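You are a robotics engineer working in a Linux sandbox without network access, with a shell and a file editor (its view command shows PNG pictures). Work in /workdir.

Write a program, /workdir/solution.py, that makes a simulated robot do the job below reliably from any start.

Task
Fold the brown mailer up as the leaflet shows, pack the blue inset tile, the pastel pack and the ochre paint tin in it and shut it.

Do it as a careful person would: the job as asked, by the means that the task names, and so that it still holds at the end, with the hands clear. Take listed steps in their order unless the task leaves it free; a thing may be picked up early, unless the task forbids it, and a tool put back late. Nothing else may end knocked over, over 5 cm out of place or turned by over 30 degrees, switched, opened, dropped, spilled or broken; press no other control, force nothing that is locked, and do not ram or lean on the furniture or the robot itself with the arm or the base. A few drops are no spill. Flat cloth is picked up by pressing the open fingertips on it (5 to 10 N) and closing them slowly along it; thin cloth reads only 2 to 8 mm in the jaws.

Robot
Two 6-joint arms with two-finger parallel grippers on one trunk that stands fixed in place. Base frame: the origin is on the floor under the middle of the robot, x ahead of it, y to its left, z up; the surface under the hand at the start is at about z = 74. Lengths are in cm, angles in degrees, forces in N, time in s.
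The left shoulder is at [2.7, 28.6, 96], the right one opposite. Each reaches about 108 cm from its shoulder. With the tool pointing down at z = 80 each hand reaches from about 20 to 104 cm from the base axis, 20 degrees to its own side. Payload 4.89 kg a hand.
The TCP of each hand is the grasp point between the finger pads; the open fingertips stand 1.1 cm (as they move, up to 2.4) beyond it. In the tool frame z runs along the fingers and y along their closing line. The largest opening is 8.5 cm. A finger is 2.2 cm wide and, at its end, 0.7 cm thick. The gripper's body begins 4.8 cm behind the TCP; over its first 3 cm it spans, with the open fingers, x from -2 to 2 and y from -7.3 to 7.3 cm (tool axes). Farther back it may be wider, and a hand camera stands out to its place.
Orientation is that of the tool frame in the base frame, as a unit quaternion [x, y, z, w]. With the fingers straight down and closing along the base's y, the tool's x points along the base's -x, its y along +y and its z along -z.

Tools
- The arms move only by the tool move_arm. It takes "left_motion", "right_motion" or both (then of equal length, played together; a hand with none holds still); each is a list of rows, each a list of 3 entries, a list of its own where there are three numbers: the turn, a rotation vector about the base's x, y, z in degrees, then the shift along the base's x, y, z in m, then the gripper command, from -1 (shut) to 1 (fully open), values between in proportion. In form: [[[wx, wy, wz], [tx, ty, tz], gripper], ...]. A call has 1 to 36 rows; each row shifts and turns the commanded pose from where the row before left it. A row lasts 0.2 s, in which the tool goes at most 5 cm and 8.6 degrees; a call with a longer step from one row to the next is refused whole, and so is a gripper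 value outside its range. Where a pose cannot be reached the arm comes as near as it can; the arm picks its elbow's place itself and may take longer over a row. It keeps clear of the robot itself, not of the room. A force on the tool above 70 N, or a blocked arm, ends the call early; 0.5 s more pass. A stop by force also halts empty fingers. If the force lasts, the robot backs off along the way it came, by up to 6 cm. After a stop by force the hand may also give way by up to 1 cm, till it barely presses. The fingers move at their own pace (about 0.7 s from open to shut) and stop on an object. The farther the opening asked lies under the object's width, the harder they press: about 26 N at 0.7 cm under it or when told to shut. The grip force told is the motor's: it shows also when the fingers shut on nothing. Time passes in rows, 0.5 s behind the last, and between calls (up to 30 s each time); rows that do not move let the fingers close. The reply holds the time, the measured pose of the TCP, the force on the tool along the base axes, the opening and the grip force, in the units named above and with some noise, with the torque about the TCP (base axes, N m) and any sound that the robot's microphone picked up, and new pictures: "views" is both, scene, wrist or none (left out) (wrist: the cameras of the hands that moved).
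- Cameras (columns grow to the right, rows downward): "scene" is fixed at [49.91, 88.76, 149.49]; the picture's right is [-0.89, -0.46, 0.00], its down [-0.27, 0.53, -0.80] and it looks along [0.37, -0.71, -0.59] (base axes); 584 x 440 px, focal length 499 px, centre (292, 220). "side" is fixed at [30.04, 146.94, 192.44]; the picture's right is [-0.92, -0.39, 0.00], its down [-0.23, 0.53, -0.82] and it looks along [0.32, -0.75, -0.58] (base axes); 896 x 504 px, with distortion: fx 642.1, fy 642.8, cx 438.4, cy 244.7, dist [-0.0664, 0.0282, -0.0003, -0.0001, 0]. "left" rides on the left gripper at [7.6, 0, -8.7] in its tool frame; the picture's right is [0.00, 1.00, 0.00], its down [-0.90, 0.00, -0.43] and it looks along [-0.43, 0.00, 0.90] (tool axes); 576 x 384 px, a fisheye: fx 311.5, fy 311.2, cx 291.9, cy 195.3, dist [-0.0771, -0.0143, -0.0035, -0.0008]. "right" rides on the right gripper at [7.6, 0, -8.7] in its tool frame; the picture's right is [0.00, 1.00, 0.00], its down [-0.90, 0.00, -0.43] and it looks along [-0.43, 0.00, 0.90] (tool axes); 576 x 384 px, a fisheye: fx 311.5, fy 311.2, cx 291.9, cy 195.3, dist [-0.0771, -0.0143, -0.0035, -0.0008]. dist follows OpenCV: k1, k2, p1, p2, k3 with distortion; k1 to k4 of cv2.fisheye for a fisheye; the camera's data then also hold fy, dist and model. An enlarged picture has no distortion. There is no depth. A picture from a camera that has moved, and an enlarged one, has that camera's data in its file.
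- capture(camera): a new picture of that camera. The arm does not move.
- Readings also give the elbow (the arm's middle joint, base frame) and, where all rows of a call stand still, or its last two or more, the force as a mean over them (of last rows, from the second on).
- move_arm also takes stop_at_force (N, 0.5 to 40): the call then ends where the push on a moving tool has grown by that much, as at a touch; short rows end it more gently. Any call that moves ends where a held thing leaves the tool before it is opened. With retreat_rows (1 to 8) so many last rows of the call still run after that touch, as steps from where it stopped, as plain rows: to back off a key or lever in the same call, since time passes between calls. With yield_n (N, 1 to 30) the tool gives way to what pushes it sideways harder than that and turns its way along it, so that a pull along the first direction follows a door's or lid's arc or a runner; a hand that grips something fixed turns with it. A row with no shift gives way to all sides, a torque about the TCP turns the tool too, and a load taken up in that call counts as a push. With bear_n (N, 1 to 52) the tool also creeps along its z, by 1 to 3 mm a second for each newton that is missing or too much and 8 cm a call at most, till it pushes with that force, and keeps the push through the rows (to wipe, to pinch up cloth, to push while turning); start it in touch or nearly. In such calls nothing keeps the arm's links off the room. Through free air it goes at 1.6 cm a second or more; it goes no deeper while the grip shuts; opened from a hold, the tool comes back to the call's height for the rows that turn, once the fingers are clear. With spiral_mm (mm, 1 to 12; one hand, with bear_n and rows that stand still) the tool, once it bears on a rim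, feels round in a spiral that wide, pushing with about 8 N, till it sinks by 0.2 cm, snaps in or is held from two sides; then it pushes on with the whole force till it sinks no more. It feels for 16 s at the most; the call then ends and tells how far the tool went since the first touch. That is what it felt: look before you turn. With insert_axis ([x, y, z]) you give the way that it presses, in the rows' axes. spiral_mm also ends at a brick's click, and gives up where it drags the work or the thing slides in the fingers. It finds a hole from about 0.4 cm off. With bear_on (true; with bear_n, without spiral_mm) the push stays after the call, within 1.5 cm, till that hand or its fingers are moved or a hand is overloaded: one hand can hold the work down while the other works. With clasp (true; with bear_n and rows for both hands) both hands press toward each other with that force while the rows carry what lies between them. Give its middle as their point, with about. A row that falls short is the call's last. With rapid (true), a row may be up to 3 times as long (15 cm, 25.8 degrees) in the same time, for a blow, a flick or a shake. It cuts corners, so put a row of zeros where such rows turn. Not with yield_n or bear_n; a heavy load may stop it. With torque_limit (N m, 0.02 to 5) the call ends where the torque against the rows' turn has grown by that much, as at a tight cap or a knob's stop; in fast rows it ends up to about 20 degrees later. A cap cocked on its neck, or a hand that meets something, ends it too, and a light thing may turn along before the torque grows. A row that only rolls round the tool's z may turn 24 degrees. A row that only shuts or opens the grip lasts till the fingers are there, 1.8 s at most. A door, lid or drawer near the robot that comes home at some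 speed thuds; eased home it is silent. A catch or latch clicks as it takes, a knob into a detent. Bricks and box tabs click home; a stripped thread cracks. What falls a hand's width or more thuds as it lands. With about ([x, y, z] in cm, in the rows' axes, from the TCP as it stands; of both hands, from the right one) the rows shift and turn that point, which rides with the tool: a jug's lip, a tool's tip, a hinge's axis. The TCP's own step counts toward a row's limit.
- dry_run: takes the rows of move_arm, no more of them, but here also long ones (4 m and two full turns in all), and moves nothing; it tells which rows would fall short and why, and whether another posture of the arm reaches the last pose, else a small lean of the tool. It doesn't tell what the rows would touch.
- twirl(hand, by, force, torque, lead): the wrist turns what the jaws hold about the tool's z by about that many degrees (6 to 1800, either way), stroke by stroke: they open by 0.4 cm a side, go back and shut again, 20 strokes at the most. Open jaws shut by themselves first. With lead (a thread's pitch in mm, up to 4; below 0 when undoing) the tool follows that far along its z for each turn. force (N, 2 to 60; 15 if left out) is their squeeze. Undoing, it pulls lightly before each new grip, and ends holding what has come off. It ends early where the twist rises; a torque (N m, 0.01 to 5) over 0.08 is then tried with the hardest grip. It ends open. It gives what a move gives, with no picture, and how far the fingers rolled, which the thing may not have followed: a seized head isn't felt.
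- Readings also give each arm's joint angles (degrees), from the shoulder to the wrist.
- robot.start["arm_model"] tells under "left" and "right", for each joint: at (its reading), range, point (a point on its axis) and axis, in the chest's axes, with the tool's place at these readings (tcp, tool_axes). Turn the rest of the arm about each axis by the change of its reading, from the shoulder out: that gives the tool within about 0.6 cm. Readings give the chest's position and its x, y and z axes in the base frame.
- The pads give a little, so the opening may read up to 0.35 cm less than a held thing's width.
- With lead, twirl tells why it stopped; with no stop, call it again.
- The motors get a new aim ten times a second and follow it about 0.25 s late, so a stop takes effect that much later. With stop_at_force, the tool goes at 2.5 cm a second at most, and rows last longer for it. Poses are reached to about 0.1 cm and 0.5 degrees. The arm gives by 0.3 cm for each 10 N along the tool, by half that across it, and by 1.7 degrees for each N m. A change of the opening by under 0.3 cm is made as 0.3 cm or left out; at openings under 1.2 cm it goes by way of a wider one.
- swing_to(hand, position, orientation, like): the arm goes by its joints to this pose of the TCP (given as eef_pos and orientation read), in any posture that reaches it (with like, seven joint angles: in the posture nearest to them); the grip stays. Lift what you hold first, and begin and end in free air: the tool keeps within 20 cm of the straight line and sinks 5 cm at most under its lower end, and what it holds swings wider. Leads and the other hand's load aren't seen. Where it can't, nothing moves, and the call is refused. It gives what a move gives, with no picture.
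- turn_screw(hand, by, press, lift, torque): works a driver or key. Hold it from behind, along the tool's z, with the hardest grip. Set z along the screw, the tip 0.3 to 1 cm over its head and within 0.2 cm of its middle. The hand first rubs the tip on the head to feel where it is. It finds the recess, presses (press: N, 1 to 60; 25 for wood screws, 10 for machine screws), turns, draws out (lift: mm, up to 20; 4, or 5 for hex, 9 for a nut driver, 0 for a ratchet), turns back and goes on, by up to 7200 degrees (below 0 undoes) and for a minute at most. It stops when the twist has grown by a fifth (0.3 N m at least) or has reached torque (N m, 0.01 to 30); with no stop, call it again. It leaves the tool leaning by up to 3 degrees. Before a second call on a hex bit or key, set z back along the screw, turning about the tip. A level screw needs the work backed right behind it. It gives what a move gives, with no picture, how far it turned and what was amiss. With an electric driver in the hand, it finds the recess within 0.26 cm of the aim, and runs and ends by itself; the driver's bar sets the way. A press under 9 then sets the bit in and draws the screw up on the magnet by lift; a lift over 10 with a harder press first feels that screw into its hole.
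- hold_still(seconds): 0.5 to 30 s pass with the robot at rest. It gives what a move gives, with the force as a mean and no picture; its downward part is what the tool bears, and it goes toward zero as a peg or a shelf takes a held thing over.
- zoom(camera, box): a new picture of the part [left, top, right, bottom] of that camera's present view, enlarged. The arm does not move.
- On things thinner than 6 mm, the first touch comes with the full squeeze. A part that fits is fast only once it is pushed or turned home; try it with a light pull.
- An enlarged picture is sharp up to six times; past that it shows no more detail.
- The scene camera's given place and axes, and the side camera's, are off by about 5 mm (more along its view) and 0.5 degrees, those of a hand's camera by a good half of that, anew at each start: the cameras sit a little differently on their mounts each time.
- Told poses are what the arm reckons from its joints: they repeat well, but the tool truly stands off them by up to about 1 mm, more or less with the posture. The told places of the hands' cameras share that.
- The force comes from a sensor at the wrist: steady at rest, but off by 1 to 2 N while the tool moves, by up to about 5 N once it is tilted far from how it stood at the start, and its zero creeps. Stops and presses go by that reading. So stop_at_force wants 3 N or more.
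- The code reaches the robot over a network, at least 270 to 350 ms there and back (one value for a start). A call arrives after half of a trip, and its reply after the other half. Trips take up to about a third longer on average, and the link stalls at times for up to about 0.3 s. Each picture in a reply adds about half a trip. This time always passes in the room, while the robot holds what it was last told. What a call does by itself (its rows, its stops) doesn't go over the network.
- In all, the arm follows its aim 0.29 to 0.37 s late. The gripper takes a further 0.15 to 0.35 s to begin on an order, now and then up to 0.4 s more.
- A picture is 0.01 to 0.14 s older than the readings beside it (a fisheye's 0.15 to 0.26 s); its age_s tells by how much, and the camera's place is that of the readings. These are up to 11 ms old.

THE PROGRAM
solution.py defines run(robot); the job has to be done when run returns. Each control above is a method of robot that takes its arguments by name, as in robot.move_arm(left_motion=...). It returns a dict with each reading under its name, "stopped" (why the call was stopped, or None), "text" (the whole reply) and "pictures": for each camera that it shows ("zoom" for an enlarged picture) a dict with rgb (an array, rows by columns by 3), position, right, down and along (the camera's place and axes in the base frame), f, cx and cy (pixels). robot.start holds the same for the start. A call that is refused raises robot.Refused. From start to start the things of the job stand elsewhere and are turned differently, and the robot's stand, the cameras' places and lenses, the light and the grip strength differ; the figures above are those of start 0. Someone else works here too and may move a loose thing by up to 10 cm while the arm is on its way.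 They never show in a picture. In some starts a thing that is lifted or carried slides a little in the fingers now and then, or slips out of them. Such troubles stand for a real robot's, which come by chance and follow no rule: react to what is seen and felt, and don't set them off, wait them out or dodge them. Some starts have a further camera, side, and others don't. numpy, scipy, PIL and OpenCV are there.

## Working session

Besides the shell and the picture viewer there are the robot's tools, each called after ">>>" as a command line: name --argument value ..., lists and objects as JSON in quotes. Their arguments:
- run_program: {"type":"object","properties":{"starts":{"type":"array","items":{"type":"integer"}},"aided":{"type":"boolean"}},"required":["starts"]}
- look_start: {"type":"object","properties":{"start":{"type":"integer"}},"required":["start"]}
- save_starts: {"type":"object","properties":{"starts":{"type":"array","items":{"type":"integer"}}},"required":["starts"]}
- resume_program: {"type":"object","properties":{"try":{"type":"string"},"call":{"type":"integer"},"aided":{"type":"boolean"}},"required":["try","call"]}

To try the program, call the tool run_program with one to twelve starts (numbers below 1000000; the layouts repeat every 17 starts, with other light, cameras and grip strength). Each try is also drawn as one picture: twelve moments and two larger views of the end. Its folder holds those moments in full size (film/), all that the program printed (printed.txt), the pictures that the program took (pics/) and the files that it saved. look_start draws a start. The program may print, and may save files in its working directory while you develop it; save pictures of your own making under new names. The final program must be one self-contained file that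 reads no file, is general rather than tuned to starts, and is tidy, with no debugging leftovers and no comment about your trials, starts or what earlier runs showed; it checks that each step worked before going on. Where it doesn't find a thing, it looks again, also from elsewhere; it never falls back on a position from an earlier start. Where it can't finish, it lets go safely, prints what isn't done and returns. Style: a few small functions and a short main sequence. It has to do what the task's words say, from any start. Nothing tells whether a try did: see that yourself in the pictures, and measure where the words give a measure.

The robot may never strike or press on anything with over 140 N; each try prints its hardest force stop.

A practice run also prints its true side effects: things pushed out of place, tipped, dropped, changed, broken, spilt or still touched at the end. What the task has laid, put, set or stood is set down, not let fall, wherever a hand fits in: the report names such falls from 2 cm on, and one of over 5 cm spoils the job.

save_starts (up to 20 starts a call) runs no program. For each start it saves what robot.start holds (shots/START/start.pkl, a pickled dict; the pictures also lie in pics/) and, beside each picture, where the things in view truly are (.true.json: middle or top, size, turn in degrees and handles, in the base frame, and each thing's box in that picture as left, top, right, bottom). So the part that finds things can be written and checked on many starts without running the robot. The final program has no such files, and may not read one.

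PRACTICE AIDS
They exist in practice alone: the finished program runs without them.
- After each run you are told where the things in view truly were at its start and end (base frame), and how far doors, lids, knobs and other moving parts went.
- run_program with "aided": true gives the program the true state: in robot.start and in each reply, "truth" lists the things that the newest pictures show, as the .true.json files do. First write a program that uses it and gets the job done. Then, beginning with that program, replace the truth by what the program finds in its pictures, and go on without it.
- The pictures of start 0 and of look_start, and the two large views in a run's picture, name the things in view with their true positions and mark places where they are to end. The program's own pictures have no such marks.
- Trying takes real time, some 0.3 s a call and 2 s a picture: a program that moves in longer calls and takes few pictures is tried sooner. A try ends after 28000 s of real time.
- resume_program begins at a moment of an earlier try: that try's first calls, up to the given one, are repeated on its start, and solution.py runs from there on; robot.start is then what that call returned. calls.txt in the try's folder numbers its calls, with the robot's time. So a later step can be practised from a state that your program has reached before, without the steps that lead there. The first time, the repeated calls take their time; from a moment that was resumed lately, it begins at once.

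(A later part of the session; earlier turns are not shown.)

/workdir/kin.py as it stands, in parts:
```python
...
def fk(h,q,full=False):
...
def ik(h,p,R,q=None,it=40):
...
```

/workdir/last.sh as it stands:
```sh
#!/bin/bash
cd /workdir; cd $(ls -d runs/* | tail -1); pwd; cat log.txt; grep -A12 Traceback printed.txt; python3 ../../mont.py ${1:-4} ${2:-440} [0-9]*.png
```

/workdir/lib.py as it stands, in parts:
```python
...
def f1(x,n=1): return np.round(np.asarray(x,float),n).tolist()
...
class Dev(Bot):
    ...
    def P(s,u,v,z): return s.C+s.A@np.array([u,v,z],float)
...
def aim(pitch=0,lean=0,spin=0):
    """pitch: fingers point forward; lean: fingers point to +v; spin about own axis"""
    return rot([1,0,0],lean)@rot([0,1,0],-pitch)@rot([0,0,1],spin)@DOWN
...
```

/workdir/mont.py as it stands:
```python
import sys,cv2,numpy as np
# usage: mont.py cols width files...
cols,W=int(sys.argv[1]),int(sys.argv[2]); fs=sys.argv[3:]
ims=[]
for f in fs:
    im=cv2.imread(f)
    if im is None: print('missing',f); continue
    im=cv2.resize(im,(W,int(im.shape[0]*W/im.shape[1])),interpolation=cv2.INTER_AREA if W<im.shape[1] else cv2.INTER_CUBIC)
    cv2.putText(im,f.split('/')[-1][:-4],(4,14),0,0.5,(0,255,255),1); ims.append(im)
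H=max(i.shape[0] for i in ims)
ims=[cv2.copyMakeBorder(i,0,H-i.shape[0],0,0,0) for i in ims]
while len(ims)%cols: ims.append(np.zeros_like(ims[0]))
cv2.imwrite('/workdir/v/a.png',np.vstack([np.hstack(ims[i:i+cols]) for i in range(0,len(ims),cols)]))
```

```bash
cd /workdir && cat f.py
```

```text
HAND={1:'left',-1:'right'}
def lean(s,pitch=0,inward=0,spin=0): return aim(pitch,-s*inward,s*spin)
def W(b,u,v,z,R,o=0): return b.tip(u,v,z,b.A@R,G(o),reach(o))
def mv(b,s,way,**kw): return b.go(**{HAND[s]:way},**kw)
def low(R): return 0.3+1.1*abs(R[2,0])+0.65*abs(R[2,1])
def press(b,s,u,v,R,o=0,over=0.75):
    mv(b,s,[W(b,u,v,low(R)+0.5,R,o)]); mv(b,s,[W(b,u,v,low(R)-over,R,o)],v=0.4)
def drag(b,goal):
    for i in range(4):
        b.see('x',['scene']); b.setbox()
        yaw=np.degrees(np.arctan2(b.A[1,0],b.A[0,0])); d=np.array([*goal,74])-b.C
        if np.linalg.norm(d)<0.7 and abs(yaw)<2: return
        b.go(**{HAND[s]:[(b.P(0,s*14,z)+[0,0,2.4],DOWN,-1) for z in(6,0.6)] for s in(1,-1)})
        b.go(**{HAND[s]:[(None,None)]*3 for s in(1,-1)},bear_n=5); b.rep('bear')
        for h in b.cmd: b.cmd[h]=b.pose(h)
        b.go(**{HAND[s]:[(b.cmd[HAND[s]][0]+d*k+(rot([0,0,1],-yaw*k)-np.eye(3))@b.A@[0,s*14,0],DOWN) for k in np.linspace(0,1,6)[1:]] for s in(1,-1)},v=1.5,bear_n=5); b.rep('drag')
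        for h in b.cmd: b.cmd[h]=b.pose(h)
        b.go(**{h:[(b.cmd[h][0]+[0,0,6],None)] for h in b.cmd})
def prebend(b):
    R=aim(33); V=aim(0)
    b.go(left=[W(b,10,3,6,V)],right=[W(b,-16,-4,6,R),W(b,-16,-4,-2.5,R)])
    press(b,1,10,3,V)
    way=edge_arc(b,[6.4,-4,.15],[-1,0,0],[0,0,1],19.1,span(-3.5,52,5),R,2.0)
    mv(b,-1,way,v=2); b.r.hold_still(seconds=2); b.zm('pre')
    mv(b,-1,way[:3:-1]+[W(b,-17,-8,6,R),W(b,-10,-24,16,V)],v=3)
    mv(b,1,[W(b,10,3,10,V),W(b,2,-1,13,aim(30))]); b.zm('rest')
def flip(b):
    def at(a):
        R=aim(np.interp(a,[5,30],[70,45])); t=np.radians(a)
        return W(b,6.4-11.3*np.cos(t),-4,11.3*np.sin(t)+low(R),R)
    mv(b,1,[at(42)]); mv(b,1,[at(a) for a in span(42,3)],v=1.5); press(b,1,-4.9,-4,aim(70),0,1.0); b.zm('flip'); b.setbox()
def back_wall(b,top=158):
    def at(a):
        R=lean(-1,0,np.interp(a,[128,146],[58,30]),90); t=np.radians(a)
        e=np.array([np.cos(t),0,np.sin(t)]); m=np.array([np.sin(t),0,-np.cos(t)])
        r=np.interp(a,[100,128,140],[14.5,8.5,7.3]); v=np.interp(a,[100,125,140],[-12.3,-9.3,-6.5])
        return W(b,*(np.array([6.4,v,.15])+r*e+(1.3+1.3*max(0,np.cos(t)))*m),R)
    R=lean(-1,0,58,90)
    mv(b,-1,[W(b,14,-22,12,R),W(b,21,-19,4,R)]+[at(a) for a in span(20,140,6)],v=2)
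    mv(b,-1,[at(a) for a in span(140,top,4)],v=1)
    b.r.hold_still(seconds=7); b.zm('held')
    mv(b,-1,[at(a) for a in span(top,78,6)]+[W(b,15,-22,13,R)],v=2); b.zm('B')
def stroke(b,hinge,e0,n0,r,angles,R):
    out=[]
    for a in angles:
        t=np.radians(a); Q=R(a) if callable(R) else R
        e=np.cos(t)*np.array(e0)+np.sin(t)*np.array(n0); n=np.cos(t)*np.array(n0)-np.sin(t)*np.array(e0)
        x,y,z=Q.T@n; off=0.15+1.1*abs(x)+max(0.65*abs(y),1.25*abs(y)-0.6*z)
        out.append(W(b,*(np.array(hinge)+r*e-off*n),Q))
    return out
def front_wall(b):
    V=lean(1,14,20); R=aim(33); H=([-6.4,-4.5,.15],[-1,0,0],[0,0,1])
    b.go(left=[W(b,-5,-4,4,aim(65)),W(b,2.2,2.5,4,V)],right=[W(b,-4,-26,14,aim(0)),W(b,-16,-18,8,R)])
    press(b,1,2.2,2.5,V,0,1.0)
    mv(b,-1,[W(b,-16,-4.5,2,R),W(b,-16,-4.5,-2.5,R)]); b.rep('a')
    way=arc(b,*H,4.6,span(50,142),R)
    mv(b,-1,edge_arc(b,*H,6.3,span(-10,48),R,2.0)+way,v=1); b.r.hold_still(seconds=5)
    mv(b,-1,way[:0:-1],v=2); b.zm('F')
def ear(b,s,end,top=155):
    t=np.radians(86 if end>0 else 80); up=np.array([end*np.cos(t),0,np.sin(t)]); n=np.array([-end*np.sin(t),0,np.cos(t)])
    R=(lambda a:lean(s,np.interp(a,[0,70],[0,17]),np.interp(a,[50,120],[52,40]))) if end>0 else lean(s,5,35)
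    way=stroke(b,np.array([end*6.4,s*10,.15])+2.2*up,[0,s,0],n,4.2,span(-40 if end>0 else -25,top,11),R)
    R=lean(s,5,45); out=W(b,end*10,s*22,8,R); side=W(b,0,s*22,8,R)
    mv(b,s,[side,out,way[0]]); mv(b,s,way,v=1.5); b.r.hold_still(seconds=4); b.zm('ear')
    mv(b,s,way[:7:-1]+[side],v=2); b.zm('ear')
def straighten(b,s):
    R=lean(s,0,58,90)
    mv(b,s,[W(b,0,s*22,11,R),W(b,12.5,s*20,12,R),W(b,12.5,s*11.5,11,R)]); mv(b,s,[W(b,6.6,s*11.5,11,R)],v=1); b.r.hold_still(seconds=2); b.zm('push')
    mv(b,s,[W(b,10,s*11.5,11,R),W(b,10,s*22,12,R)],v=2); b.zm('rest')
def pinch(b,s):
    R=lean(s,0,0,-90); v=s*5.5
    mv(b,s,[W(b,-7,s*12,13,R,6),W(b,-7,v,10,R,6),W(b,-7,v,3.3,R,6),W(b,-6.4,v,3.3,R,6)])
    p=b.cmd[HAND[s]][0]; mv(b,s,[(p,None,-1)]); mv(b,s,[(p-[0,0,.15],None,-1)]); b.zm('pinch')
def tilt(b,s,deg):
    p,R=b.cmd[HAND[s]]; Q=rot(b.A[:,0],-s*deg); c=b.P(0,s*10.3,0)
    return (c+Q@(p-c),Q@R)
def roll(b,s,u=0,skip=False):
    home=b.cmd[HAND[-s]]
    def carry(a,l=42):
        t=np.radians(a); lr=np.radians(l); m=np.array([np.cos(lr),np.sin(lr)]); e=np.array([-np.cos(t),np.sin(t)])
        K=[0,.15]+(13.2*e+1.8*np.array([np.sin(lr),-np.cos(lr)]) if a<90-l else 11.4*e)-1.3*m
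        return side_wp(b,s,u,*K,0,l)
    def over(a,o,l):
        t=np.radians(a)
        return side_wp(b,s,u,5.1*np.sin(t)-.4*np.cos(t),6.45+5.1*np.cos(t)+.3*np.sin(t),o,l)
    def down(a):
        t=np.radians(a); r=np.interp(a,[0,30,72,90],[4.5,5.2,5.4,4.7]); l=np.interp(a,[0,40],[28,0])
        w=.7+r*np.cos(t)+.15*np.sin(t); z=6.35-r*np.sin(t)+.15*np.cos(t)
        return side_wp(b,s,u,w,z,(w+np.interp(a,[0,40,90],[1,.35,.15]))/np.cos(np.radians(l)),l)
    if not skip:
        b.go(**{HAND[-s]:[tilt(b,-s,11)],HAND[s]:[side_wp(b,s,u,-17,8,0,42),side_wp(b,s,u,-16.5,1.6,0,42)]},v=3,w=3)
        mv(b,s,[side_wp(b,s,u,-11.9,1.6,0,42)],v=2)
        mv(b,-s,[home],w=3); b.zm('under')
        mv(b,s,[carry(a) for a in span(19,70)],v=1.5); b.see('up',[HAND[s]])
        mv(b,s,[over(a,0,np.interp(a,[10,50],[42,35])) for a in span(10,50)],v=1); b.see('over',[HAND[s]])
        mv(b,s,[over(50,o,35) for o in np.linspace(0,7,13)]); b.see('open',[HAND[s]])
        mv(b,s,[over(a,7,np.interp(a,[50,90],[35,28])) for a in span(50,90)],v=1); b.see('flat',[HAND[s]])
    for a,c in ((0,40),(40,70),(70,80),(80,90)):
        mv(b,s,[down(x) for x in span(a,c,4)],v=.7); b.see(f'd{c}',[HAND[s]])
    p=b.cmd[HAND[s]][0]; mv(b,s,[(p,None,-1)]); b.see('shut',[HAND[s]])
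    mv(b,s,[(p,None,G(3.4))]);mv(b,s,[(p+[0,0,9],None)]); b.see('end',[HAND[s]]); b.zm('end',rad=16)
def seat(b,s):
    V=aim(0)
    mv(b,s,[W(b,0,s*9.8,9,V,3),W(b,0,s*9.8,9,V),W(b,0,s*9.8,7.3,V)]); b.rep('a')
    for z in (6.5,6.1,5.7): mv(b,s,[W(b,0,s*9.8,z,V)],v=.3); b.see('seat',[HAND[s]])
    mv(b,s,[W(b,0,s*9.8,9,V)]); b.see('seated',[HAND[s]])
def hold_side(b,s):
    V=aim(0)
    mv(b,s,[W(b,0,s*9.95,9,V,4),W(b,0,s*9.95,3.3,V,4)]); mv(b,s,[(None,None,-1)]); b.rep('hold')
def unpinch(b,s):
    p=b.cmd[HAND[s]][0]; mv(b,s,[(p,None,G(3))]); mv(b,s,[(p+[0,0,9],None),W(b,-4,s*20,14,aim(0))])
def grip_side(b,s,u=-3.8):
    V=aim(15)
    mv(b,s,[W(b,u-1,s*13,12,V,3.5),W(b,u,s*9.95,8,V,3.5),W(b,u,s*9.95,3.3,V,3.5)]); mv(b,s,[(None,None,-1)]); b.rep('hold')
def let_go(b,s):
    p,R=b.cmd[HAND[s]]; mv(b,s,[(p,None,G(3))]); mv(b,s,[(p-6*R[:,2],None),W(b,-4,s*20,13,aim(0))])
def wing(b,s,top=155):
    def at(a,shut=0.):
        t=np.radians(a); l=np.interp(a,[55,90,130],[35,25,0]); R=rot([0,0,1],-s*l)@lean(s,0,70,90); m=rot([0,0,1],-s*l)[:,0]
        e=np.array([-np.sin(t),s*np.cos(t),0]); n=np.array([-np.cos(t),-s*np.sin(t),0])
        o=(1-shut)*(4*np.sin(t)+np.interp(a,[55,90,130],[1.3,.9,.35]))/np.cos(np.radians(l))
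        off=.15+1.1*abs(R[:,0]@n)+.9*max(0,-m@n)
        return W(b,*(np.array([6.4,s*9.1,12])+4*e-off*n+m*o/2),R,o)
    R=lean(s,0,70,90)
    mv(b,s,[W(b,3,s*20,13,R),W(b,10,s*18,12,R),at(-20,1)])
    mv(b,s,[at(a,1) for a in span(-20,55,6)],v=1)
    mv(b,s,[at(55,k) for k in np.linspace(1,0,11)])
    mv(b,s,[at(a) for a in span(55,90,5)],v=1)
    mv(b,s,[at(a) for a in span(90,top,4)],v=1); b.r.hold_still(seconds=6); b.see('top',[HAND[s]])
    mv(b,s,[at(a) for a in span(top,75,6)]+[W(b,4,s*20,12,R,4)],v=2); b.see('rest',[HAND[s]])
    mv(b,s,[W(b,-4,s*20,13,aim(0))])
def on_flap(b,lid,flap,r=3.7):
    t=np.radians(lid); f=np.radians(lid+flap); R=lean(-1,np.interp(lid+flap,[90,165],[0,60]),0,-90)
    n=np.array([np.cos(f),0,np.sin(f)]); x,y,z=R.T@-n
    K=np.array([6.4,4.5,6.45])+12.4*np.array([-np.sin(t),0,np.cos(t)])+r*np.array([-np.sin(f),0,np.cos(f)])
    return W(b,*(K+n*(.15+max(.65*abs(y),1.25*abs(y)-.6*z))),R)
def path(b,keys,n=4):
    return [on_flap(b,*(np.array(a)+(np.array(c)-a)*k/n)) for a,c in zip(keys,keys[1:]) for k in range(1,n+1)]
def pin_side(b,s,depth):
    R=rot([0,0,1],s*15)@lean(s,0,78,90)
    return W(b,*(np.array([0,s*10.1,6.6-depth])+1.1*R[:,0]),R)
def on_lid(b,a,r=11.5,v=2):
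    t=np.radians(a); R=aim(-4); n=np.array([np.cos(t),0,np.sin(t)])
    return W(b,*(np.array([6.4,v,6.45])+r*np.array([-np.sin(t),0,np.cos(t)])+.15*n-corner(R,-n)),R)
def pin(b):
    mv(b,1,[W(b,-2,18,11,lean(1,15,70,90)),pin_side(b,1,-2),pin_side(b,1,-.4)]); mv(b,1,[pin_side(b,1,.9)],v=.4); mv(b,1,[(b.cmd['left'][0]-[0,.15,0],None)])
    let_go(b,-1); b.zm('pin')
def crease_flap(b,top=116):
    def at(a,o=0,r=1.6):
        t=np.radians(-np.interp(a,[68,116],[0,28])); f=t+np.radians(a)
        K=np.array([6.4,2,6.45])+12.4*np.array([-np.sin(t),0,np.cos(t)])+r*np.array([-np.sin(f),0,np.cos(f)])
        return W(b,*K,lean(-1,np.degrees(f),0,-90),o)
    mv(b,-1,[W(b,-4,-20,28,aim(0)),at(0,6,9),at(0,6,2.4),at(0,6,2.2)]); mv(b,-1,[(None,None,-1)]); b.zm('flap')
    mv(b,-1,[at(a) for a in span(0,top,5)],v=2); b.r.hold_still(seconds=6); b.zm('held')
    mv(b,-1,[at(a) for a in span(top,68,5)],v=2); mv(b,-1,[at(68,3)]); mv(b,-1,[at(68,3,9)],v=2); b.zm('rest')
def shut(b):
    R=lean(-1,0,0,-90); v=4.5
    mv(b,-1,[W(b,0,0,28,lean(-1,30,0,-45)),W(b,10.5,2,23,aim(0)),on_lid(b,-14)])
    mv(b,-1,[on_lid(b,x) for x in span(-14,76,5)],v=1.5); b.zm('lid')
    mv(b,-1,[on_lid(b,x) for x in span(76,35)]+[W(b,-4,v,21,R),on_flap(b,42,55)],v=2); b.zm('rest')
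    for k in [(42,55),(48,75),(51,95)],[(51,95),(53,114)],[(53,114),(62,114)],[(62,114),(68,112)]:
        mv(b,-1,path(b,k,5),v=1); b.zm('flap')
    p,R=b.cmd['right']; mv(b,-1,[(p-4*R[:,2],None)],v=1); b.zm('free')
    V=lean(-1,10,0,-90); mv(b,-1,[W(b,-10,0,15,R),W(b,-4,0,14,V)])
    for z in (9,6.7,6.3): mv(b,-1,[W(b,-4.5,0,z,V)],v=.7); b.zm('press')
    b.r.hold_still(seconds=6)
    b.go(right=[W(b,-4.5,0,12,V),W(b,-4,-30,22,aim(0))],left=[pin_side(b,1,-3),W(b,-2,18,11,lean(1,15,70,90)),W(b,4,22,16,aim(0))]); b.zm('end')
    b.r.hold_still(seconds=20); b.zm('end')
```

```bash
cd /workdir && cat mock.py mock2.py && ls runs | tail -40
```

```text
import numpy as np,pickle,json,itertools
from kin import *
def segd(a,b,c,d):
    s=np.linspace(0,1,9)[:,None]; P=a+(b-a)*s; t=np.clip((P-c)@(d-c)/max((d-c)@(d-c),1e-9),0,1)
    return np.linalg.norm(P-(c+t[:,None]*(d-c)),axis=1).min()
def caps(h,q,g):
    p,Q,P,A=fk(h,q,True); T=lambda x,y,z:p+Q@np.array([x,y,z]); w=(g+1)/2
    w1=P[3]; w2=P[4]; w3=P[5]; ax=unit(w2-w1)
    L=[('fore',P[2],w1,4.5),('w1',w1-ax*2,w2+ax*1,4.3),('w2',w2,w3+unit(w3-w2)*1,4.3),('w3',w3,T(0,0,-13.5),4.0),('cam',T(3,0,-11),T(7.8,0,-9.5),1.8),('con',T(-4.2,0,-9.5),T(-4.2,0,-11),1.4),('palm',T(0,-2.3,-8.5),T(0,2.3,-8.5),2.0)]
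    for s in(1,-1):
        L+=[('pad',T(0,s*(0.3+4.3*w),1.6-1.3*w),T(0,s*(.5+4.3*w),-1.5-1.3*w),0.9),('link',T(0,s*(1.6+4.6*w),-2.2-1.3*w),T(0,s*(5.2+0.6*w),-6.3-2*w),1.3)]
    return L
class Mock:
    def __init__(s,n=5,truth=True):
        s.start=pickle.load(open(f'/workdir/shots/{n}/start.pkl','rb'))
        s.start['truth']=[t for c in s.start['pictures'] for t in json.load(open(f'/workdir/shots/{n}/pics/000_{c}.true.json'))['things']]
        s.q={h:np.array(s.start[h+'_joint angles'])[J] for h in('left','right')}; s.g={h:1 for h in s.q}
        s.p={h:fk(h,s.q[h]) for h in s.q}; s.k=0
    def read(s):
        r=dict(stopped=None,text='',t=0,pictures=dict(s.start['pictures'],zoom=s.start['pictures']['scene']))
        for h in s.q:
            p,Q=s.p[h]; r[h+'_eef_pos']=list(p); r[h+'_orientation']=list(Rot.from_matrix(Q).as_quat()); r[h+'_ft_force']=[0,0,0]; r[h+'_ft_torque']=[0,0,0]; r[h+'_gripper_width']=(s.g[h]+1)*4.25; r[h+'_grasp_force']=0
            r[h+'_joint angles']=list(np.insert(s.q[h],2,0))
        return r
    def move_arm(s,left_motion=None,right_motion=None,**kw):
        import traceback
        s.k+=1; M=dict(left=left_motion,right=right_motion); worst={}
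        def note(k,v,x):
            if k not in worst or v<worst[k][0]: worst[k]=(round(float(v),1),x)
        for i in range(len(left_motion or right_motion)):
            for h,m in M.items():
                if not m: continue
                w,t,g=m[i]; assert np.linalg.norm(w)<=(8.6 if not kw.get('rapid') else 25) and np.linalg.norm(t)<=0.05
                p,Q=s.p[h]; s.p[h]=(p+100*np.array(t),Rot.from_rotvec(w,degrees=True).as_matrix()@Q); s.g[h]=g
                q,e=ik(h,*s.p[h],s.q[h]); dq=np.abs(q-s.q[h]).max(); s.q[h]=q
                if e>0.1: note(h+' reach',-e,(i,f1(q,0)))
                if dq>20: note(h+' jump',-dq,i)
                if q[2]<20: note(h+' elbow',q[2],i)
                if abs(np.sin(np.radians(q[4])))<0.26: note(h+' wristsing',abs(q[4]),i)
            C={h:caps(h,s.q[h],s.g[h]) for h in s.q}
            for a in C['left']:
                for c in C['right']:
                    d=segd(a[1],a[2],c[1],c[2])-a[3]-c[3]
                    if d<3: note('arms',d,(i,a[0],c[0]))
            for h in C:
                w=fk(h,s.q[h],True)[2][3:5]; d=min(np.hypot(max(0,x[0]-15),max(0,x[2]-80)) for x in w)
                if d<11: note(h+' body',d,i)
                for a in C[h]:
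                    if a[0]=='pad': continue
                    for t in np.linspace(0,1,5):
                        x=a[1]+(a[2]-a[1])*t; d=np.hypot(max(0,59-x[0]),max(0,x[2]-74))-a[3]
                        if d<1: note(h+' table',d,(i,a[0]))
        if worst: print('call',s.k,'line',[f.lineno for f in traceback.extract_stack()[-5:-1] if 'solution' in f.filename],worst)
        return s.read()
    def capture(s,**k): return s.read()
    zoom=hold_still=capture
if __name__=='__main__':
    import sys,os; sys.path.insert(0,'/workdir'); os.makedirs('/tmp/m',exist_ok=True); os.chdir('/tmp/m')
    import solution; solution.run(Mock(int(sys.argv[1]) if sys.argv[1:] else 5))
import sys,os,json,re,numpy as np,pickle
from mock import *
def at(C,yaw,left=None,right=None,n=10):
    m=Mock(n)
    for t in m.start['truth']:
        if t['name']=='brown mailer': t['centre']=[*C,74.1]; t['yaw']=yaw-90
    for h,x in(('left',left),('right',right)):
        if x is not None:
            q,e=ik(h,np.array(x[0],float),x[1],it=200); m.q[h]=q; m.p[h]=fk(h,q); m.g[h]=-1
    m.start.update({k:v for k,v in m.read().items() if k!='pictures'})
    return m
def go(m):
    os.makedirs('/tmp/m',exist_ok=True); sys.path.insert(0,'/workdir'); os.chdir('/tmp/m')
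    import solution; solution.run(m)
002_start5
003_start5
004_start5
005_start5
006_start5
007_start5
008_start5
009_start5
010_start10
011_start10
012_start10
013_start10
014_start10
015_start10
016_start10
017_start10
018_start10
019_start10
020_start10
021_start10
022_start10
023_start10
024_start10
025_start10
026_start10
027_start10
028_start10
029_start10
030_start10
031_start10
032_start10
033_start10
034_start10
```

>>> resume_program --try "runs/034_start10" --call 192 --aided true

```text
start 10: the program ran to its end; ended at 534 s after 45 calls; force stops 0; side effects: none; picture: runs/035_start10/film.png
truly, at the start (base frame, cm): brown mailer middle [69.8, -6.6, 74.1], turned -85.0 degrees; blue inset tile middle [67.7, 30.1, 74.8], turned -88.0 degrees; brown mailer inside top [70.2, -6.6, 74.3], turned -85.0 degrees; pastel pack middle [71.6, -40.9, 74.8], turned -16.0 degrees; ochre paint tin middle [91.8, -38.0, 74.8], turned -88.0 degrees; brown mailer left inner wall middle [67.9, 13.7, 74.1], turned to 0.0 degrees (shut 90.0, open 0.0); brown mailer left front ear middle [59.2, 5.3, 74.1], turned to -0.0 degrees (shut 90.0, open 0.0); brown mailer left wall top middle [68.2, 10.3, 74.1], turned to 0.0 degrees (shut 90.0, open 0.0); brown mailer left outer wall middle [68.5, 6.8, 74.1], turned to 0.0 degrees (shut 90.0, open 0.0); brown mailer right inner wall middle [71.6, -27.0, 74.1], turned to 0.0 degrees (shut 90.0, open 0.0); brown mailer left back ear middle [78.0, 7.0, 74.1], turned to 0.0 degrees (shut 90.0, open 0.0); brown mailer right wall top middle [71.3, -23.6, 74.1], turned to 0.0 degrees (shut 90.0, open 0.0); brown mailer right front ear middle [61.5, -20.3, 74.1], turned to -0.0 degrees (shut 90.0, open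 0.0); brown mailer front wall middle [60.3, -7.5, 74.1], turned to 0.0 degrees (shut 90.0, open 0.0); brown mailer right outer wall middle [71.0, -20.1, 74.1], turned to 0.0 degrees (shut 90.0, open 0.0); brown mailer right back ear middle [80.3, -18.6, 74.1], turned to 0.0 degrees (shut 90.0, open 0.0)
truly, at the end (base frame, cm): brown mailer middle [68.3, -4.6, 74.1], turned -84.0 degrees; blue inset tile middle [67.7, 30.1, 74.8], turned -88.0 degrees; brown mailer inside top [68.6, -4.6, 74.3], turned -84.0 degrees; pastel pack middle [71.6, -40.9, 74.8], turned -16.0 degrees; ochre paint tin middle [91.8, -38.0, 74.8], turned -88.0 degrees; brown mailer left wall top middle [67.2, 5.3, 80.5], turned to 87.3 degrees (shut 90.0, open 0.0); brown mailer left outer wall middle [67.2, 5.7, 77.3], turned to 89.6 degrees (shut 90.0, open 0.0); brown mailer left lid wing middle [67.4, 4.4, 77.9], turned to 92.7 degrees (shut 90.0, open 0.0); brown mailer left inner wall middle [67.3, 4.9, 77.4], turned to 92.1 degrees (shut 90.0, open 0.0); brown mailer left front ear middle [63.7, 5.0, 77.2], turned to 89.6 degrees (shut 90.0, open 0.0); brown mailer lid middle [68.4, -4.6, 80.2], turned to 91.4 degrees (shut 90.0, open 0.0); brown mailer back wall middle [74.6, -4.0, 77.3], turned to 90.5 degrees (shut 90.0, open 0.0); brown mailer right wall top middle [69.3, -14.6, 80.5], turned to 89.2 degrees (shut 90.0, open 0.0); brown mailer tuck flap middle [62.2, -5.3, 77.2], turned to 88.2 degrees (shut 90.0, open 0.0); brown mailer front wall middle [61.9, -5.3, 77.3], turned to 89.4 degrees (shut 90.0, open 0.0); brown mailer right outer wall middle [69.3, -14.9, 77.3], turned to 89.6 degrees (shut 90.0, open 0.0)
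truly, parts that move: brown mailer left inner wall turns from 90 (shut) to 0 (open) degrees: 0 at the start, 0 to 92.6 on the way, 92.1 at the end; brown mailer left front ear turns from 90 (shut) to 0 (open) degrees: -0 at the start, -0 to 90 on the way, 89.6 at the end; brown mailer left wall top turns from 90 (shut) to 0 (open) degrees: 0 at the start, 0 to 88.9 on the way, 87.3 at the end; brown mailer left outer wall turns from 90 (shut) to 0 (open) degrees: 0 at the start, 0 to 90.4 on the way, 89.6 at the end; brown mailer right inner wall turns from 90 (shut) to 0 (open) degrees: 0 at the start, 0 to 90.2 on the way, 90.1 at the end; brown mailer left back ear turns from 90 (shut) to 0 (open) degrees: 0 at the start, 0 to 90 on the way, 89.6 at the end; brown mailer right wall top turns from 90 (shut) to 0 (open) degrees: 0 at the start, 0 to 90.4 on the way, 89.2 at the end; brown mailer right front ear turns from 90 (shut) to 0 (open) degrees: -0 at the start, -0 to -0 on the way, -0 at the end
```

```bash
cd /workdir && ./last.sh 4 400
```

```text
/workdir/runs/035_start10
x B=90 F=90 eBR=90 eFL=90 iR=90 oL=90 oR=90 tL=87 tR=90 wL=93 wR=91 box[6.6, -0.6, 0.2] 2 t0 | l[1.8 19.3 13.2] F[0.2 -0.5 0.0] r[3.2 -10.7 3.3] F[0.2 -0.2 0.0] w0.97
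pin eBL=90 iL=92  | l[-0.0 9.8 7.7] F[2.2 -0.5 24.9] r[-4.0 -20.0 13.0] F[0.1 -0.3 0.2]
flap   | l[-0.0 9.8 7.7] F[1.7 -0.3 24.8] r[6.4 2.1 20.6] F[-0.1 0.0 0.5] w0.27
      ! the right forearm leant on something, up to 30 N
held B=86 LID=-18 TF=111 box[0.8, -0.1, 0.1] 4 t0 | l[0.1 9.8 7.7] F[7.2 -2.6 22.6] r[10.4 2.6 18.1] F[0.5 5.2 9.9] w0.27
      ! the right forearm leant on something, up to 23 N
rest B=91 LID=-4 TF=65 box[0.7, -0.1, 0.2] 4 t0 | l[0.1 9.8 7.7] F[2.6 -1.2 25.1] r[-1.9 2.1 22.3] F[0.7 -2.7 0.3] w3.0
lid LID=75 box[0.7, -0.1, 0.2] 4 t0 | l[0.0 9.8 7.7] F[1.8 -1.6 24.8] r[-3.4 2.0 9.4] F[0.3 -0.7 2.2]
rest LID=41 box[0.6, -0.1, 0.2] 4 t0 | l[0.0 9.8 7.7] F[1.5 -1.3 25.1] r[-5.5 4.4 15.4] F[0.1 0.1 0.3]
flap LID=50 TF=92 box[0.6, -0.1, 0.1] 4 t0 | l[0.0 9.8 7.7] F[1.6 -1.5 24.8] r[-5.5 4.5 11.4] F[-0.8 -1.1 1.9]
flap LID=52 TF=107 box[0.7, -0.1, 0.1] 4 t0 | l[0.0 9.8 7.7] F[1.7 -1.8 24.8] r[-4.6 4.5 10.5] F[-2.2 -1.9 2.5]
flap B=90 LID=62 box[0.7, -0.1, 0.2] 4 t0 | l[0.0 9.8 7.7] F[1.2 -1.5 24.7] r[-5.2 4.5 8.7] F[-1.0 -2.4 2.0]
flap LID=67 TF=105 box[0.7, -0.1, 0.2] 4 t0 | l[0.0 9.8 7.7] F[1.4 -1.4 24.9] r[-5.5 4.5 7.5] F[-1.6 -3.4 2.8]
free TF=102 box[0.7, -0.1, 0.2] 4 t0 | l[0.0 9.8 7.7] F[1.5 -1.4 25.2] r[-8.9 4.5 9.4] F[1.5 -2.0 0.2]
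press LID=79 TF=98 box[0.7, -0.1, 0.1] 4 t0 | l[0.0 9.8 7.7] F[1.2 -1.6 25.0] r[-4.4 0.1 9.1] F[-0.0 -0.7 1.9]
press LID=90 TF=90 box[0.7, -0.1, 0.1] 4 t0 | l[0.0 9.8 7.7] F[0.9 -1.7 25.1] r[-4.4 0.1 6.8] F[-0.7 0.0 1.8]
press LID=91 TF=88 box[0.6, -0.1, 0.1] 4 t0 | l[0.0 9.8 7.7] F[1.0 -1.7 25.0] r[-4.4 0.0 6.3] F[0.4 -0.1 1.8]
end  box[0.7, -0.0, 0.1] 4 t0 | l[4.0 22.1 16.0] F[-0.3 -0.3 -0.1] r[-3.9 -30.0 22.1] F[0.1 0.3 0.0]
end  box[0.7, -0.0, 0.1] 4 t0 | l[4.0 22.1 16.0] F[-0.3 -0.3 -0.1] r[-3.9 -30.0 22.1] F[0.1 0.3 0.0]
```

View /workdir/v/a.png

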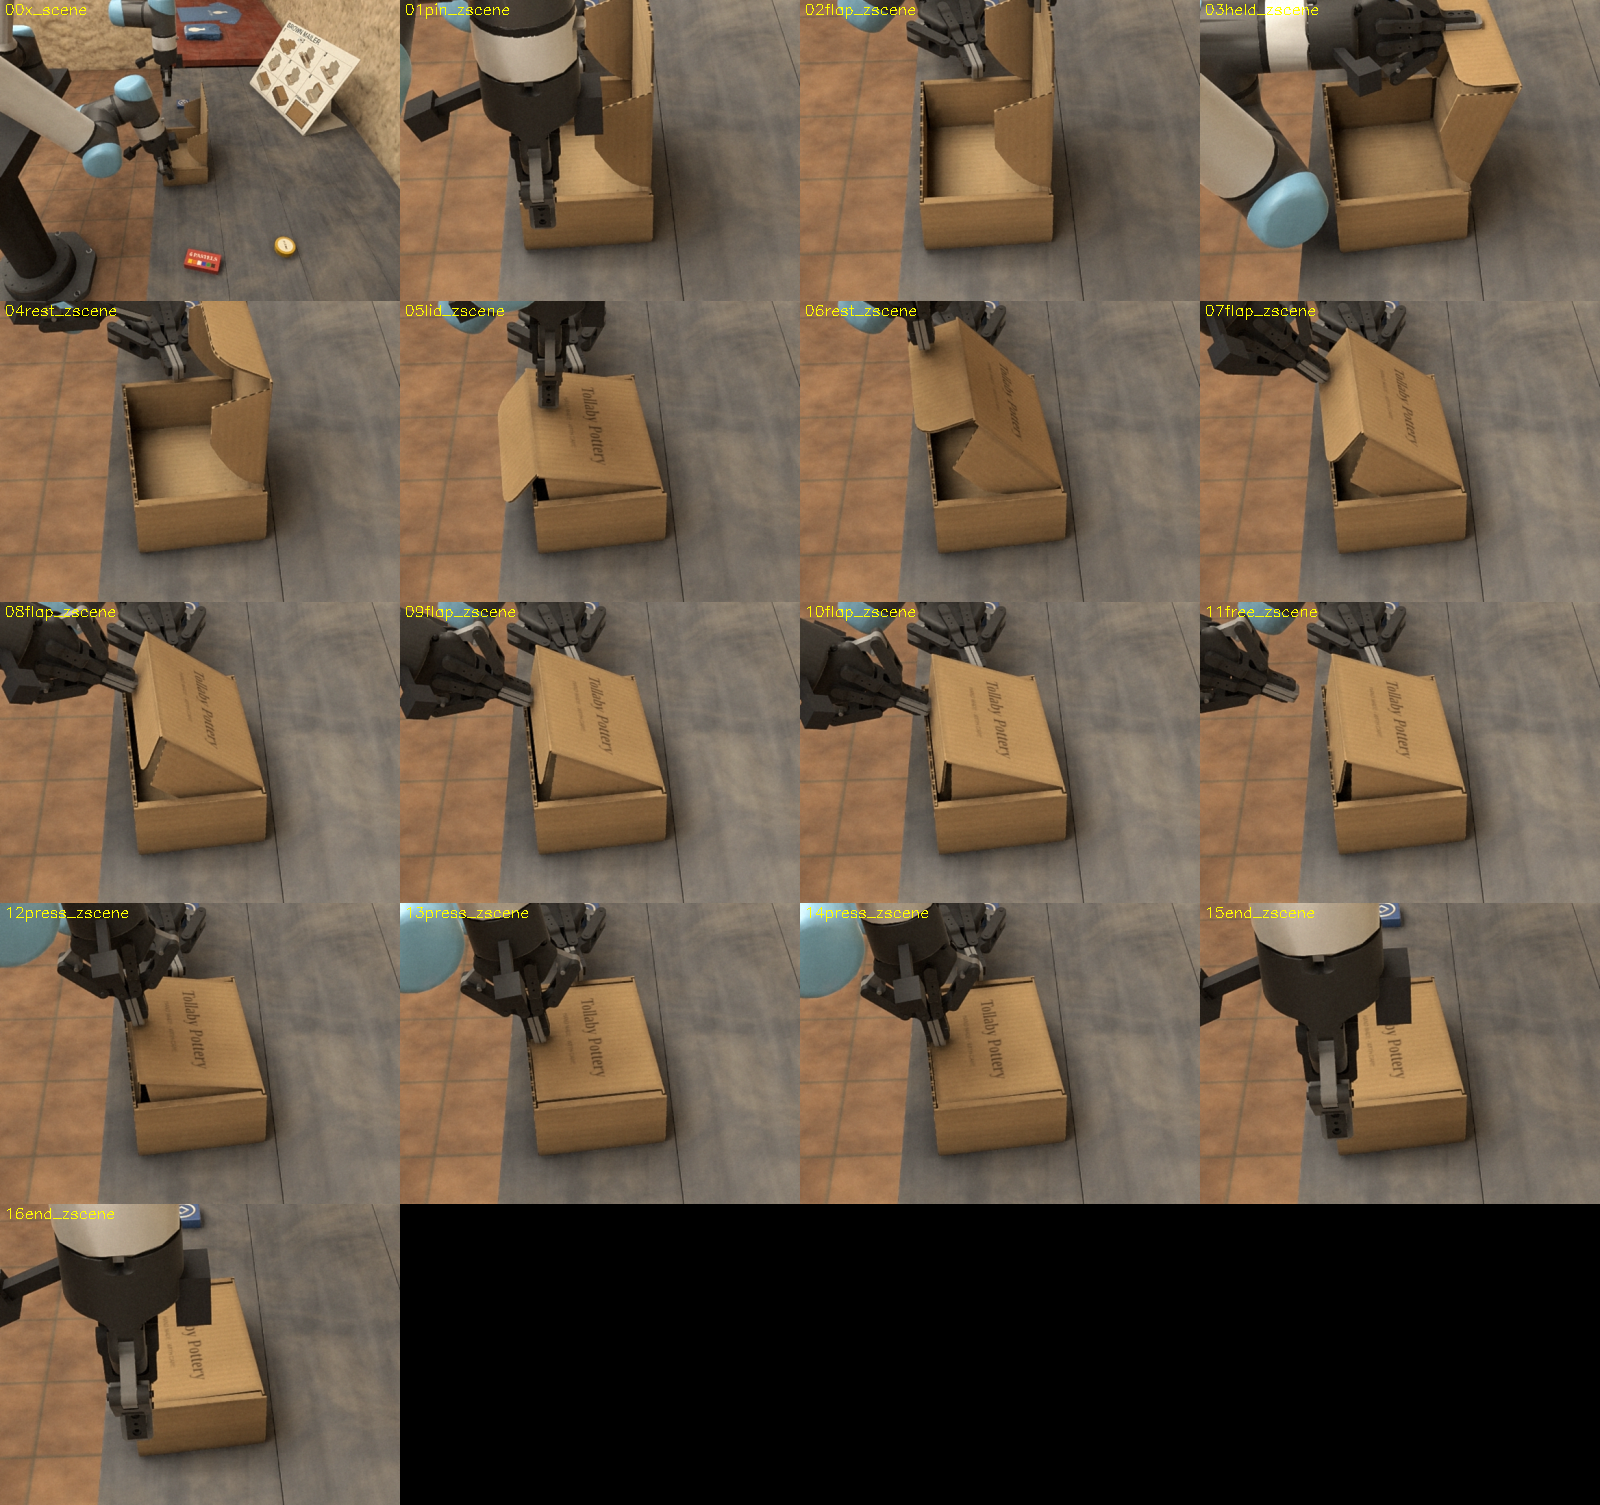

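```bash
cd /workdir
cat kin.py; cat ortho.py; cat runs/035_start10/printed.txt | head -30; python3 - <<'E'
from mock2 import *
from lib import *
for pitch,ln,z,x in((88,0,92,78),(70,0,92,80),(60,0,92,80),(88,25,92,78),(75,25,92,78)):
    R=aim(pitch,ln,90); p=np.array([x,-2,z])-2.4*R[:,2]
    q0,e=ik('right',np.array([72,-2,97.]),aim(0,0,90),it=200)
    q,e=ik('right',p,R,q0,it=300); P=fk('right',q,True)[2]
    print(pitch,ln,f1(q,0),round(e,2),f1(P[2:]))
E
```

```text
import pickle,numpy as np
from lib import *
_S=pickle.load(open('/workdir/shots/0/start.pkl','rb')); AM=_S['arm_model']; CH=np.array([0,0,96.])
J=[0,1,3,4,5,6]
def fk(h,q,full=False):
    m=AM[h]; R=np.eye(3); t=np.zeros(3); P=[];A=[]
    for k,j in enumerate(J):
        p=np.array(m['point'][j]); a=unit(m['axis'][j])
        P.append(R@p+t+CH); A.append(R@a)
        r=Rot.from_rotvec(a*np.radians(q[k]-m['at'][j])).as_matrix()
        t=R@(p-r@p)+t; R=R@r
    p=R@np.array(m['tcp'])+t+CH; Q=R@np.array(m['tool_axes']).T
    return (p,Q,np.array(P),np.array(A)) if full else (p,Q)
def q0(h): return np.array([AM[h]['at'][j] for j in J])
def lim(h): return np.array([AM[h]['range'][j] for j in J])
def ik(h,p,R,q=None,it=40):
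    q=q0(h) if q is None else np.array(q,float); L=lim(h)
    for i in range(it):
        x,Q,P,A=fk(h,q,True)
        e=np.r_[p-x,20*Rot.from_matrix(R@Q.T).as_rotvec()]
        if np.linalg.norm(e)<0.01: break
        Jm=np.vstack([np.cross(A,x-P).T,20*A.T])
        d=Jm.T@np.linalg.solve(Jm@Jm.T+0.5*np.eye(6),e)
        d*=min(1,0.3/np.abs(d).max())
        q=np.clip(q+np.degrees(d),L[:,0],L[:,1])
    return q,np.linalg.norm(e)
if __name__=='__main__':
    np.set_printoptions(precision=1,suppress=True)
    print(fk('right',[15.6,63.2,5.7,49.2,84.5,14.6]))
    for name,z in dict(down=[0,0,-1],f30=[.5,0,-.866],f60=[.866,0,-.5],b15=[-.26,0,-.966],b30=[-.5,0,-.866],b45=[-.7,0,-.7],l30=[0,.5,-.866],l60=[0,.866,-.5],r30=[0,-.5,-.866]).items():
        print(name)
        for y in (-20,-5,10):
            row=[]
            for zz in (76,86,96):
                xs=[x for x in range(55,125,2) if ik('right',np.array([x,y,zz]),frame(z,[0,1,0.001]))[1]<0.1]
                row.append(max(xs) if xs else None)
            print('  y',y,'max x at z 76,86,96:',row)
import pickle,sys,numpy as np,cv2
from lib import *
S=4
xs=np.arange(45,135,1/S); ys=np.arange(-65,65,1/S)
P=np.stack(np.broadcast_arrays(xs[::-1,None],ys[None,::-1],74.0),-1)
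ims=[]
for s in range(17):
    d=pickle.load(open(f'shots/{s}/start.pkl','rb')); out=np.zeros(P.shape,np.uint8)
    for n in ['side','left','right']:
        c=d['pictures'][n]; q=project(c,P).astype(np.float32)
        im=cv2.remap(c['rgb'],q[...,0]-.5,q[...,1]-.5,cv2.INTER_LINEAR)
        m=(im.sum(-1)>0)
        if n!='side': m&=(P[...,0]<72)&((P[...,1]>-8) if n=='left' else (P[...,1]<-8))
        out[m]=im[m]
    out=out[...,::-1].copy()
    for x in (59,): 
        for y in range(-60,61,10): cv2.circle(out,(int((65-y)*S),int((135-x)*S)),1,(0,255,0),-1)
    cv2.putText(out,str(s),(5,15),0,.6,(0,255,255)); ims.append(out)
ims=ims[:16]
cv2.imwrite('v/a.png',np.vstack([np.hstack(ims[i:i+4]) for i in range(0,16,4)]))
88 0 [29.0, 62.0, 85.0, 235.0, 119.0, -89.0] 0.0 [[38.6, -23.4, 116.0], [57.1, -13.3, 82.9], [51.1, -2.2, 82.9], [61.4, -2.0, 92.6]]
70 0 [27.0, 52.0, 89.0, 209.0, 115.0, -80.0] 0.0 [[35.4, -26.2, 122.3], [57.4, -15.0, 91.8], [51.6, -3.7, 91.8], [64.4, -2.0, 97.7]]
60 0 [26.0, 47.0, 90.0, 194.0, 112.0, -76.0] 0.0 [[33.4, -27.7, 125.2], [57.7, -15.8, 96.9], [52.1, -4.4, 96.9], [65.6, -2.0, 100.3]]
88 25 [28.0, 62.0, 86.0, 236.0, 117.0, -64.0] 0.0 [[38.7, -23.6, 116.0], [57.1, -13.7, 82.8], [51.1, -2.6, 82.8], [61.4, -2.2, 92.5]]
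75 25 [26.0, 53.0, 94.0, 223.0, 109.0, -60.0] 0.0 [[36.4, -26.6, 121.5], [55.6, -17.4, 88.6], [50.1, -6.0, 88.6], [62.0, -3.8, 95.9]]
```

```bash
cd /workdir && python3 - <<'E'
import json,pickle,numpy as np
for n in range(17):
    s=pickle.load(open(f'shots/{n}/start.pkl','rb'))
    T={t['name']:t for c in s['pictures'] for t in json.load(open(f'shots/{n}/pics/000_{c}.true.json'))['things']}
    g=lambda k:(lambda t:f"({t['centre'][0]:.0f},{t['centre'][1]:.0f},{t['centre'][2]:.1f})y{t['yaw']:.0f}")(T[k]) if k in T else '-'
    print(n,*[g(k) for k in('brown mailer','blue inset tile','pastel pack','ochre paint tin')],[k+g(k) for k in T if 'mailer' not in k and k not in('blue inset tile','pastel pack','ochre paint tin')],np.round(s['left_eef_pos']),np.round(s['right_eef_pos']),np.round(s['pictures']['scene']['position']),'side' in s['pictures'],np.round(s['chest position'],1) if 'chest position' in s else '')
print([k for k in s])
print({k:v for k,v in s['pictures']['left'].items() if k!='rgb'})
print(T['pastel pack'],T['blue inset tile'],T['ochre paint tin'])
E
```

```text
0 (71,3,74.1)y-101 (83,28,74.8)y-108 (68,-28,74.8)y19 (77,-32,74.8)y-62 [] [ 54.  17. 107.] [ 66. -27.  97.] [ 50.  89. 149.] True [ 0. -0. 96.]
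1 (71,-2,74.1)y-100 (81,33,74.8)y-80 (71,-31,74.8)y-12 (91,-25,74.8)y-102 [] [63. 23. 98.] [ 62. -32. 105.] [ 98. -51. 161.] True [ 0.  0. 96.]
2 (72,-2,74.1)y-114 (65,22,74.8)y-93 (74,-39,74.8)y-32 (84,-31,74.8)y-53 [] [ 55.  11. 103.] [ 62. -38. 102.] [ 48.  64. 168.] True [ 0. -0. 96.]
3 (74,-6,74.1)y-78 (76,37,74.8)y-108 (68,-34,74.8)y-1 (89,-35,74.8)y-98 [] [ 57.  21. 105.] [ 67. -42. 106.] [ 37. -49. 162.] True [ 0. -0. 96.]
4 (72,-5,74.1)y-118 (69,34,74.8)y-54 (75,-30,74.8)y2 (79,-37,74.8)y-93 [] [ 59.  18. 100.] [ 55. -29. 100.] [ 54. -77. 142.] True [-0.  0. 96.]
5 (74,-2,74.1)y-93 (87,25,74.8)y-54 (68,-34,74.8)y-32 (86,-24,74.8)y-82 [] [ 64.  20. 100.] [ 61. -26. 105.] [ 62.  80. 158.] True [ 0. -0. 96.]
6 (74,-6,74.1)y-73 (80,34,74.8)y-57 (74,-35,74.8)y-33 (96,-21,74.8)y-108 [] [ 65.  17. 100.] [ 58. -31. 106.] [ 82. -56. 161.] True [-0. -0. 96.]
7 (73,-6,74.1)y-109 (75,32,74.8)y-60 (75,-37,74.8)y-2 (94,-31,74.8)y-105 [] [ 53.  17. 105.] [ 66. -31.  98.] [ 42. 116. 164.] True [ 0. -0. 96.]
8 (76,-5,74.1)y-123 (83,30,74.8)y-57 (75,-38,74.8)y5 (84,-33,74.8)y-88 [] [65. 22. 99.] [ 61. -41. 103.] [ 72.  89. 152.] True [-0.  0. 96.]
9 (70,-2,74.1)y-106 (65,32,74.8)y-99 (70,-35,74.8)y-17 (79,-32,74.8)y-100 [] [ 63.  17. 103.] [ 50. -25. 104.] [ 20.  71. 140.] True [ 0.  0. 96.]
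10 (70,-7,74.1)y-85 (68,30,74.8)y-88 (72,-41,74.8)y-16 (92,-38,74.8)y-88 [] [ 58.  16. 101.] [ 62. -38. 105.] [ 69. -83. 143.] True [-0.  0. 96.]
11 (72,-5,74.1)y-86 (84,34,74.8)y-73 (74,-35,74.8)y19 (86,-34,74.8)y-63 [] [ 65.  17. 103.] [ 64. -39. 102.] [ 25.  98. 155.] True [-0.  0. 96.]
12 (72,-6,74.1)y-67 (71,36,74.8)y-48 (74,-34,74.8)y-18 (95,-20,74.8)y-124 [] [ 56.  21. 101.] [ 63. -35. 103.] [ 73.  95. 147.] True [ 0. -0. 96.]
13 (72,-5,74.1)y-67 (75,29,74.8)y-71 (75,-43,74.8)y18 (86,-39,74.8)y-103 [] [ 57.  20. 105.] [ 54. -35. 101.] [ 22. -56. 200.] True [ 0. -0. 96.]
14 (72,-2,74.1)y-109 (83,36,74.8)y-112 (73,-37,74.8)y-14 (95,-31,74.8)y-79 [] [ 54.  16. 104.] [ 68. -29. 104.] [ 51.  84. 153.] True [ 0.  0. 96.]
15 (74,4,74.1)y-71 (77,29,74.8)y-66 (70,-33,74.8)y11 (74,-24,74.8)y-124 [] [ 66.  27. 107.] [ 68. -34.  97.] [ 51.  87. 145.] True [-0.  0. 96.]
16 (74,-7,74.1)y-67 (76,30,74.8)y-78 (69,-34,74.8)y30 (96,-25,74.8)y-65 [] [ 53.  17. 106.] [ 51. -34. 107.] [ 43.  76. 142.] True [ 0. -0. 96.]
['stopped', 'text', 't', 'left_eef_pos', 'left_orientation', 'left_ft_force', 'left_ft_torque', 'left_gripper_width', 'left_grasp_force', 'left_joint angles', 'left_elbow', 'right_eef_pos', 'right_orientation', 'right_ft_force', 'right_ft_torque', 'right_gripper_width', 'right_grasp_force', 'right_joint angles', 'right_elbow', 'chest position', 'chest axes', 'pictures', 'arm_model']
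{'position': array([ 45.74,  17.17, 115.15]), 'right': array([-1.5e-03,  1.0e+00,  8.0e-04]), 'down': array([0.9029, 0.0011, 0.4299]), 'along': array([ 0.4299,  0.0014, -0.9029]), 'f': 311.5, 'cx': 291.9, 'cy': 195.3, 'fy': 311.2, 'dist': array([-0.0771, -0.0143, -0.0035, -0.0008]), 'model': 'fisheye', 'age_s': 0.197}
{'name': 'pastel pack', 'centre': [68.9, -33.5, 74.8], 'size': [8.0, 4.2, 1.7], 'yaw': 30.0, 'tilt': 0, 'foot_top_z': [74.0, 75.7], 'box': [405, 375, 459, 433]} {'name': 'blue inset tile', 'centre': [75.7, 29.7, 74.8], 'size': [5.0, 5.0, 1.6], 'yaw': -78.0, 'tilt': 0, 'foot_top_z': [74.0, 75.6], 'box': [337, 170, 366, 190]} {'name': 'ochre paint tin', 'centre': [95.7, -24.7, 74.8], 'size': [4.8, 4.8, 1.7], 'yaw': -65.0, 'tilt': 0, 'foot_top_z': [74.0, 75.7], 'box': [535, 294, 563, 320]}
```

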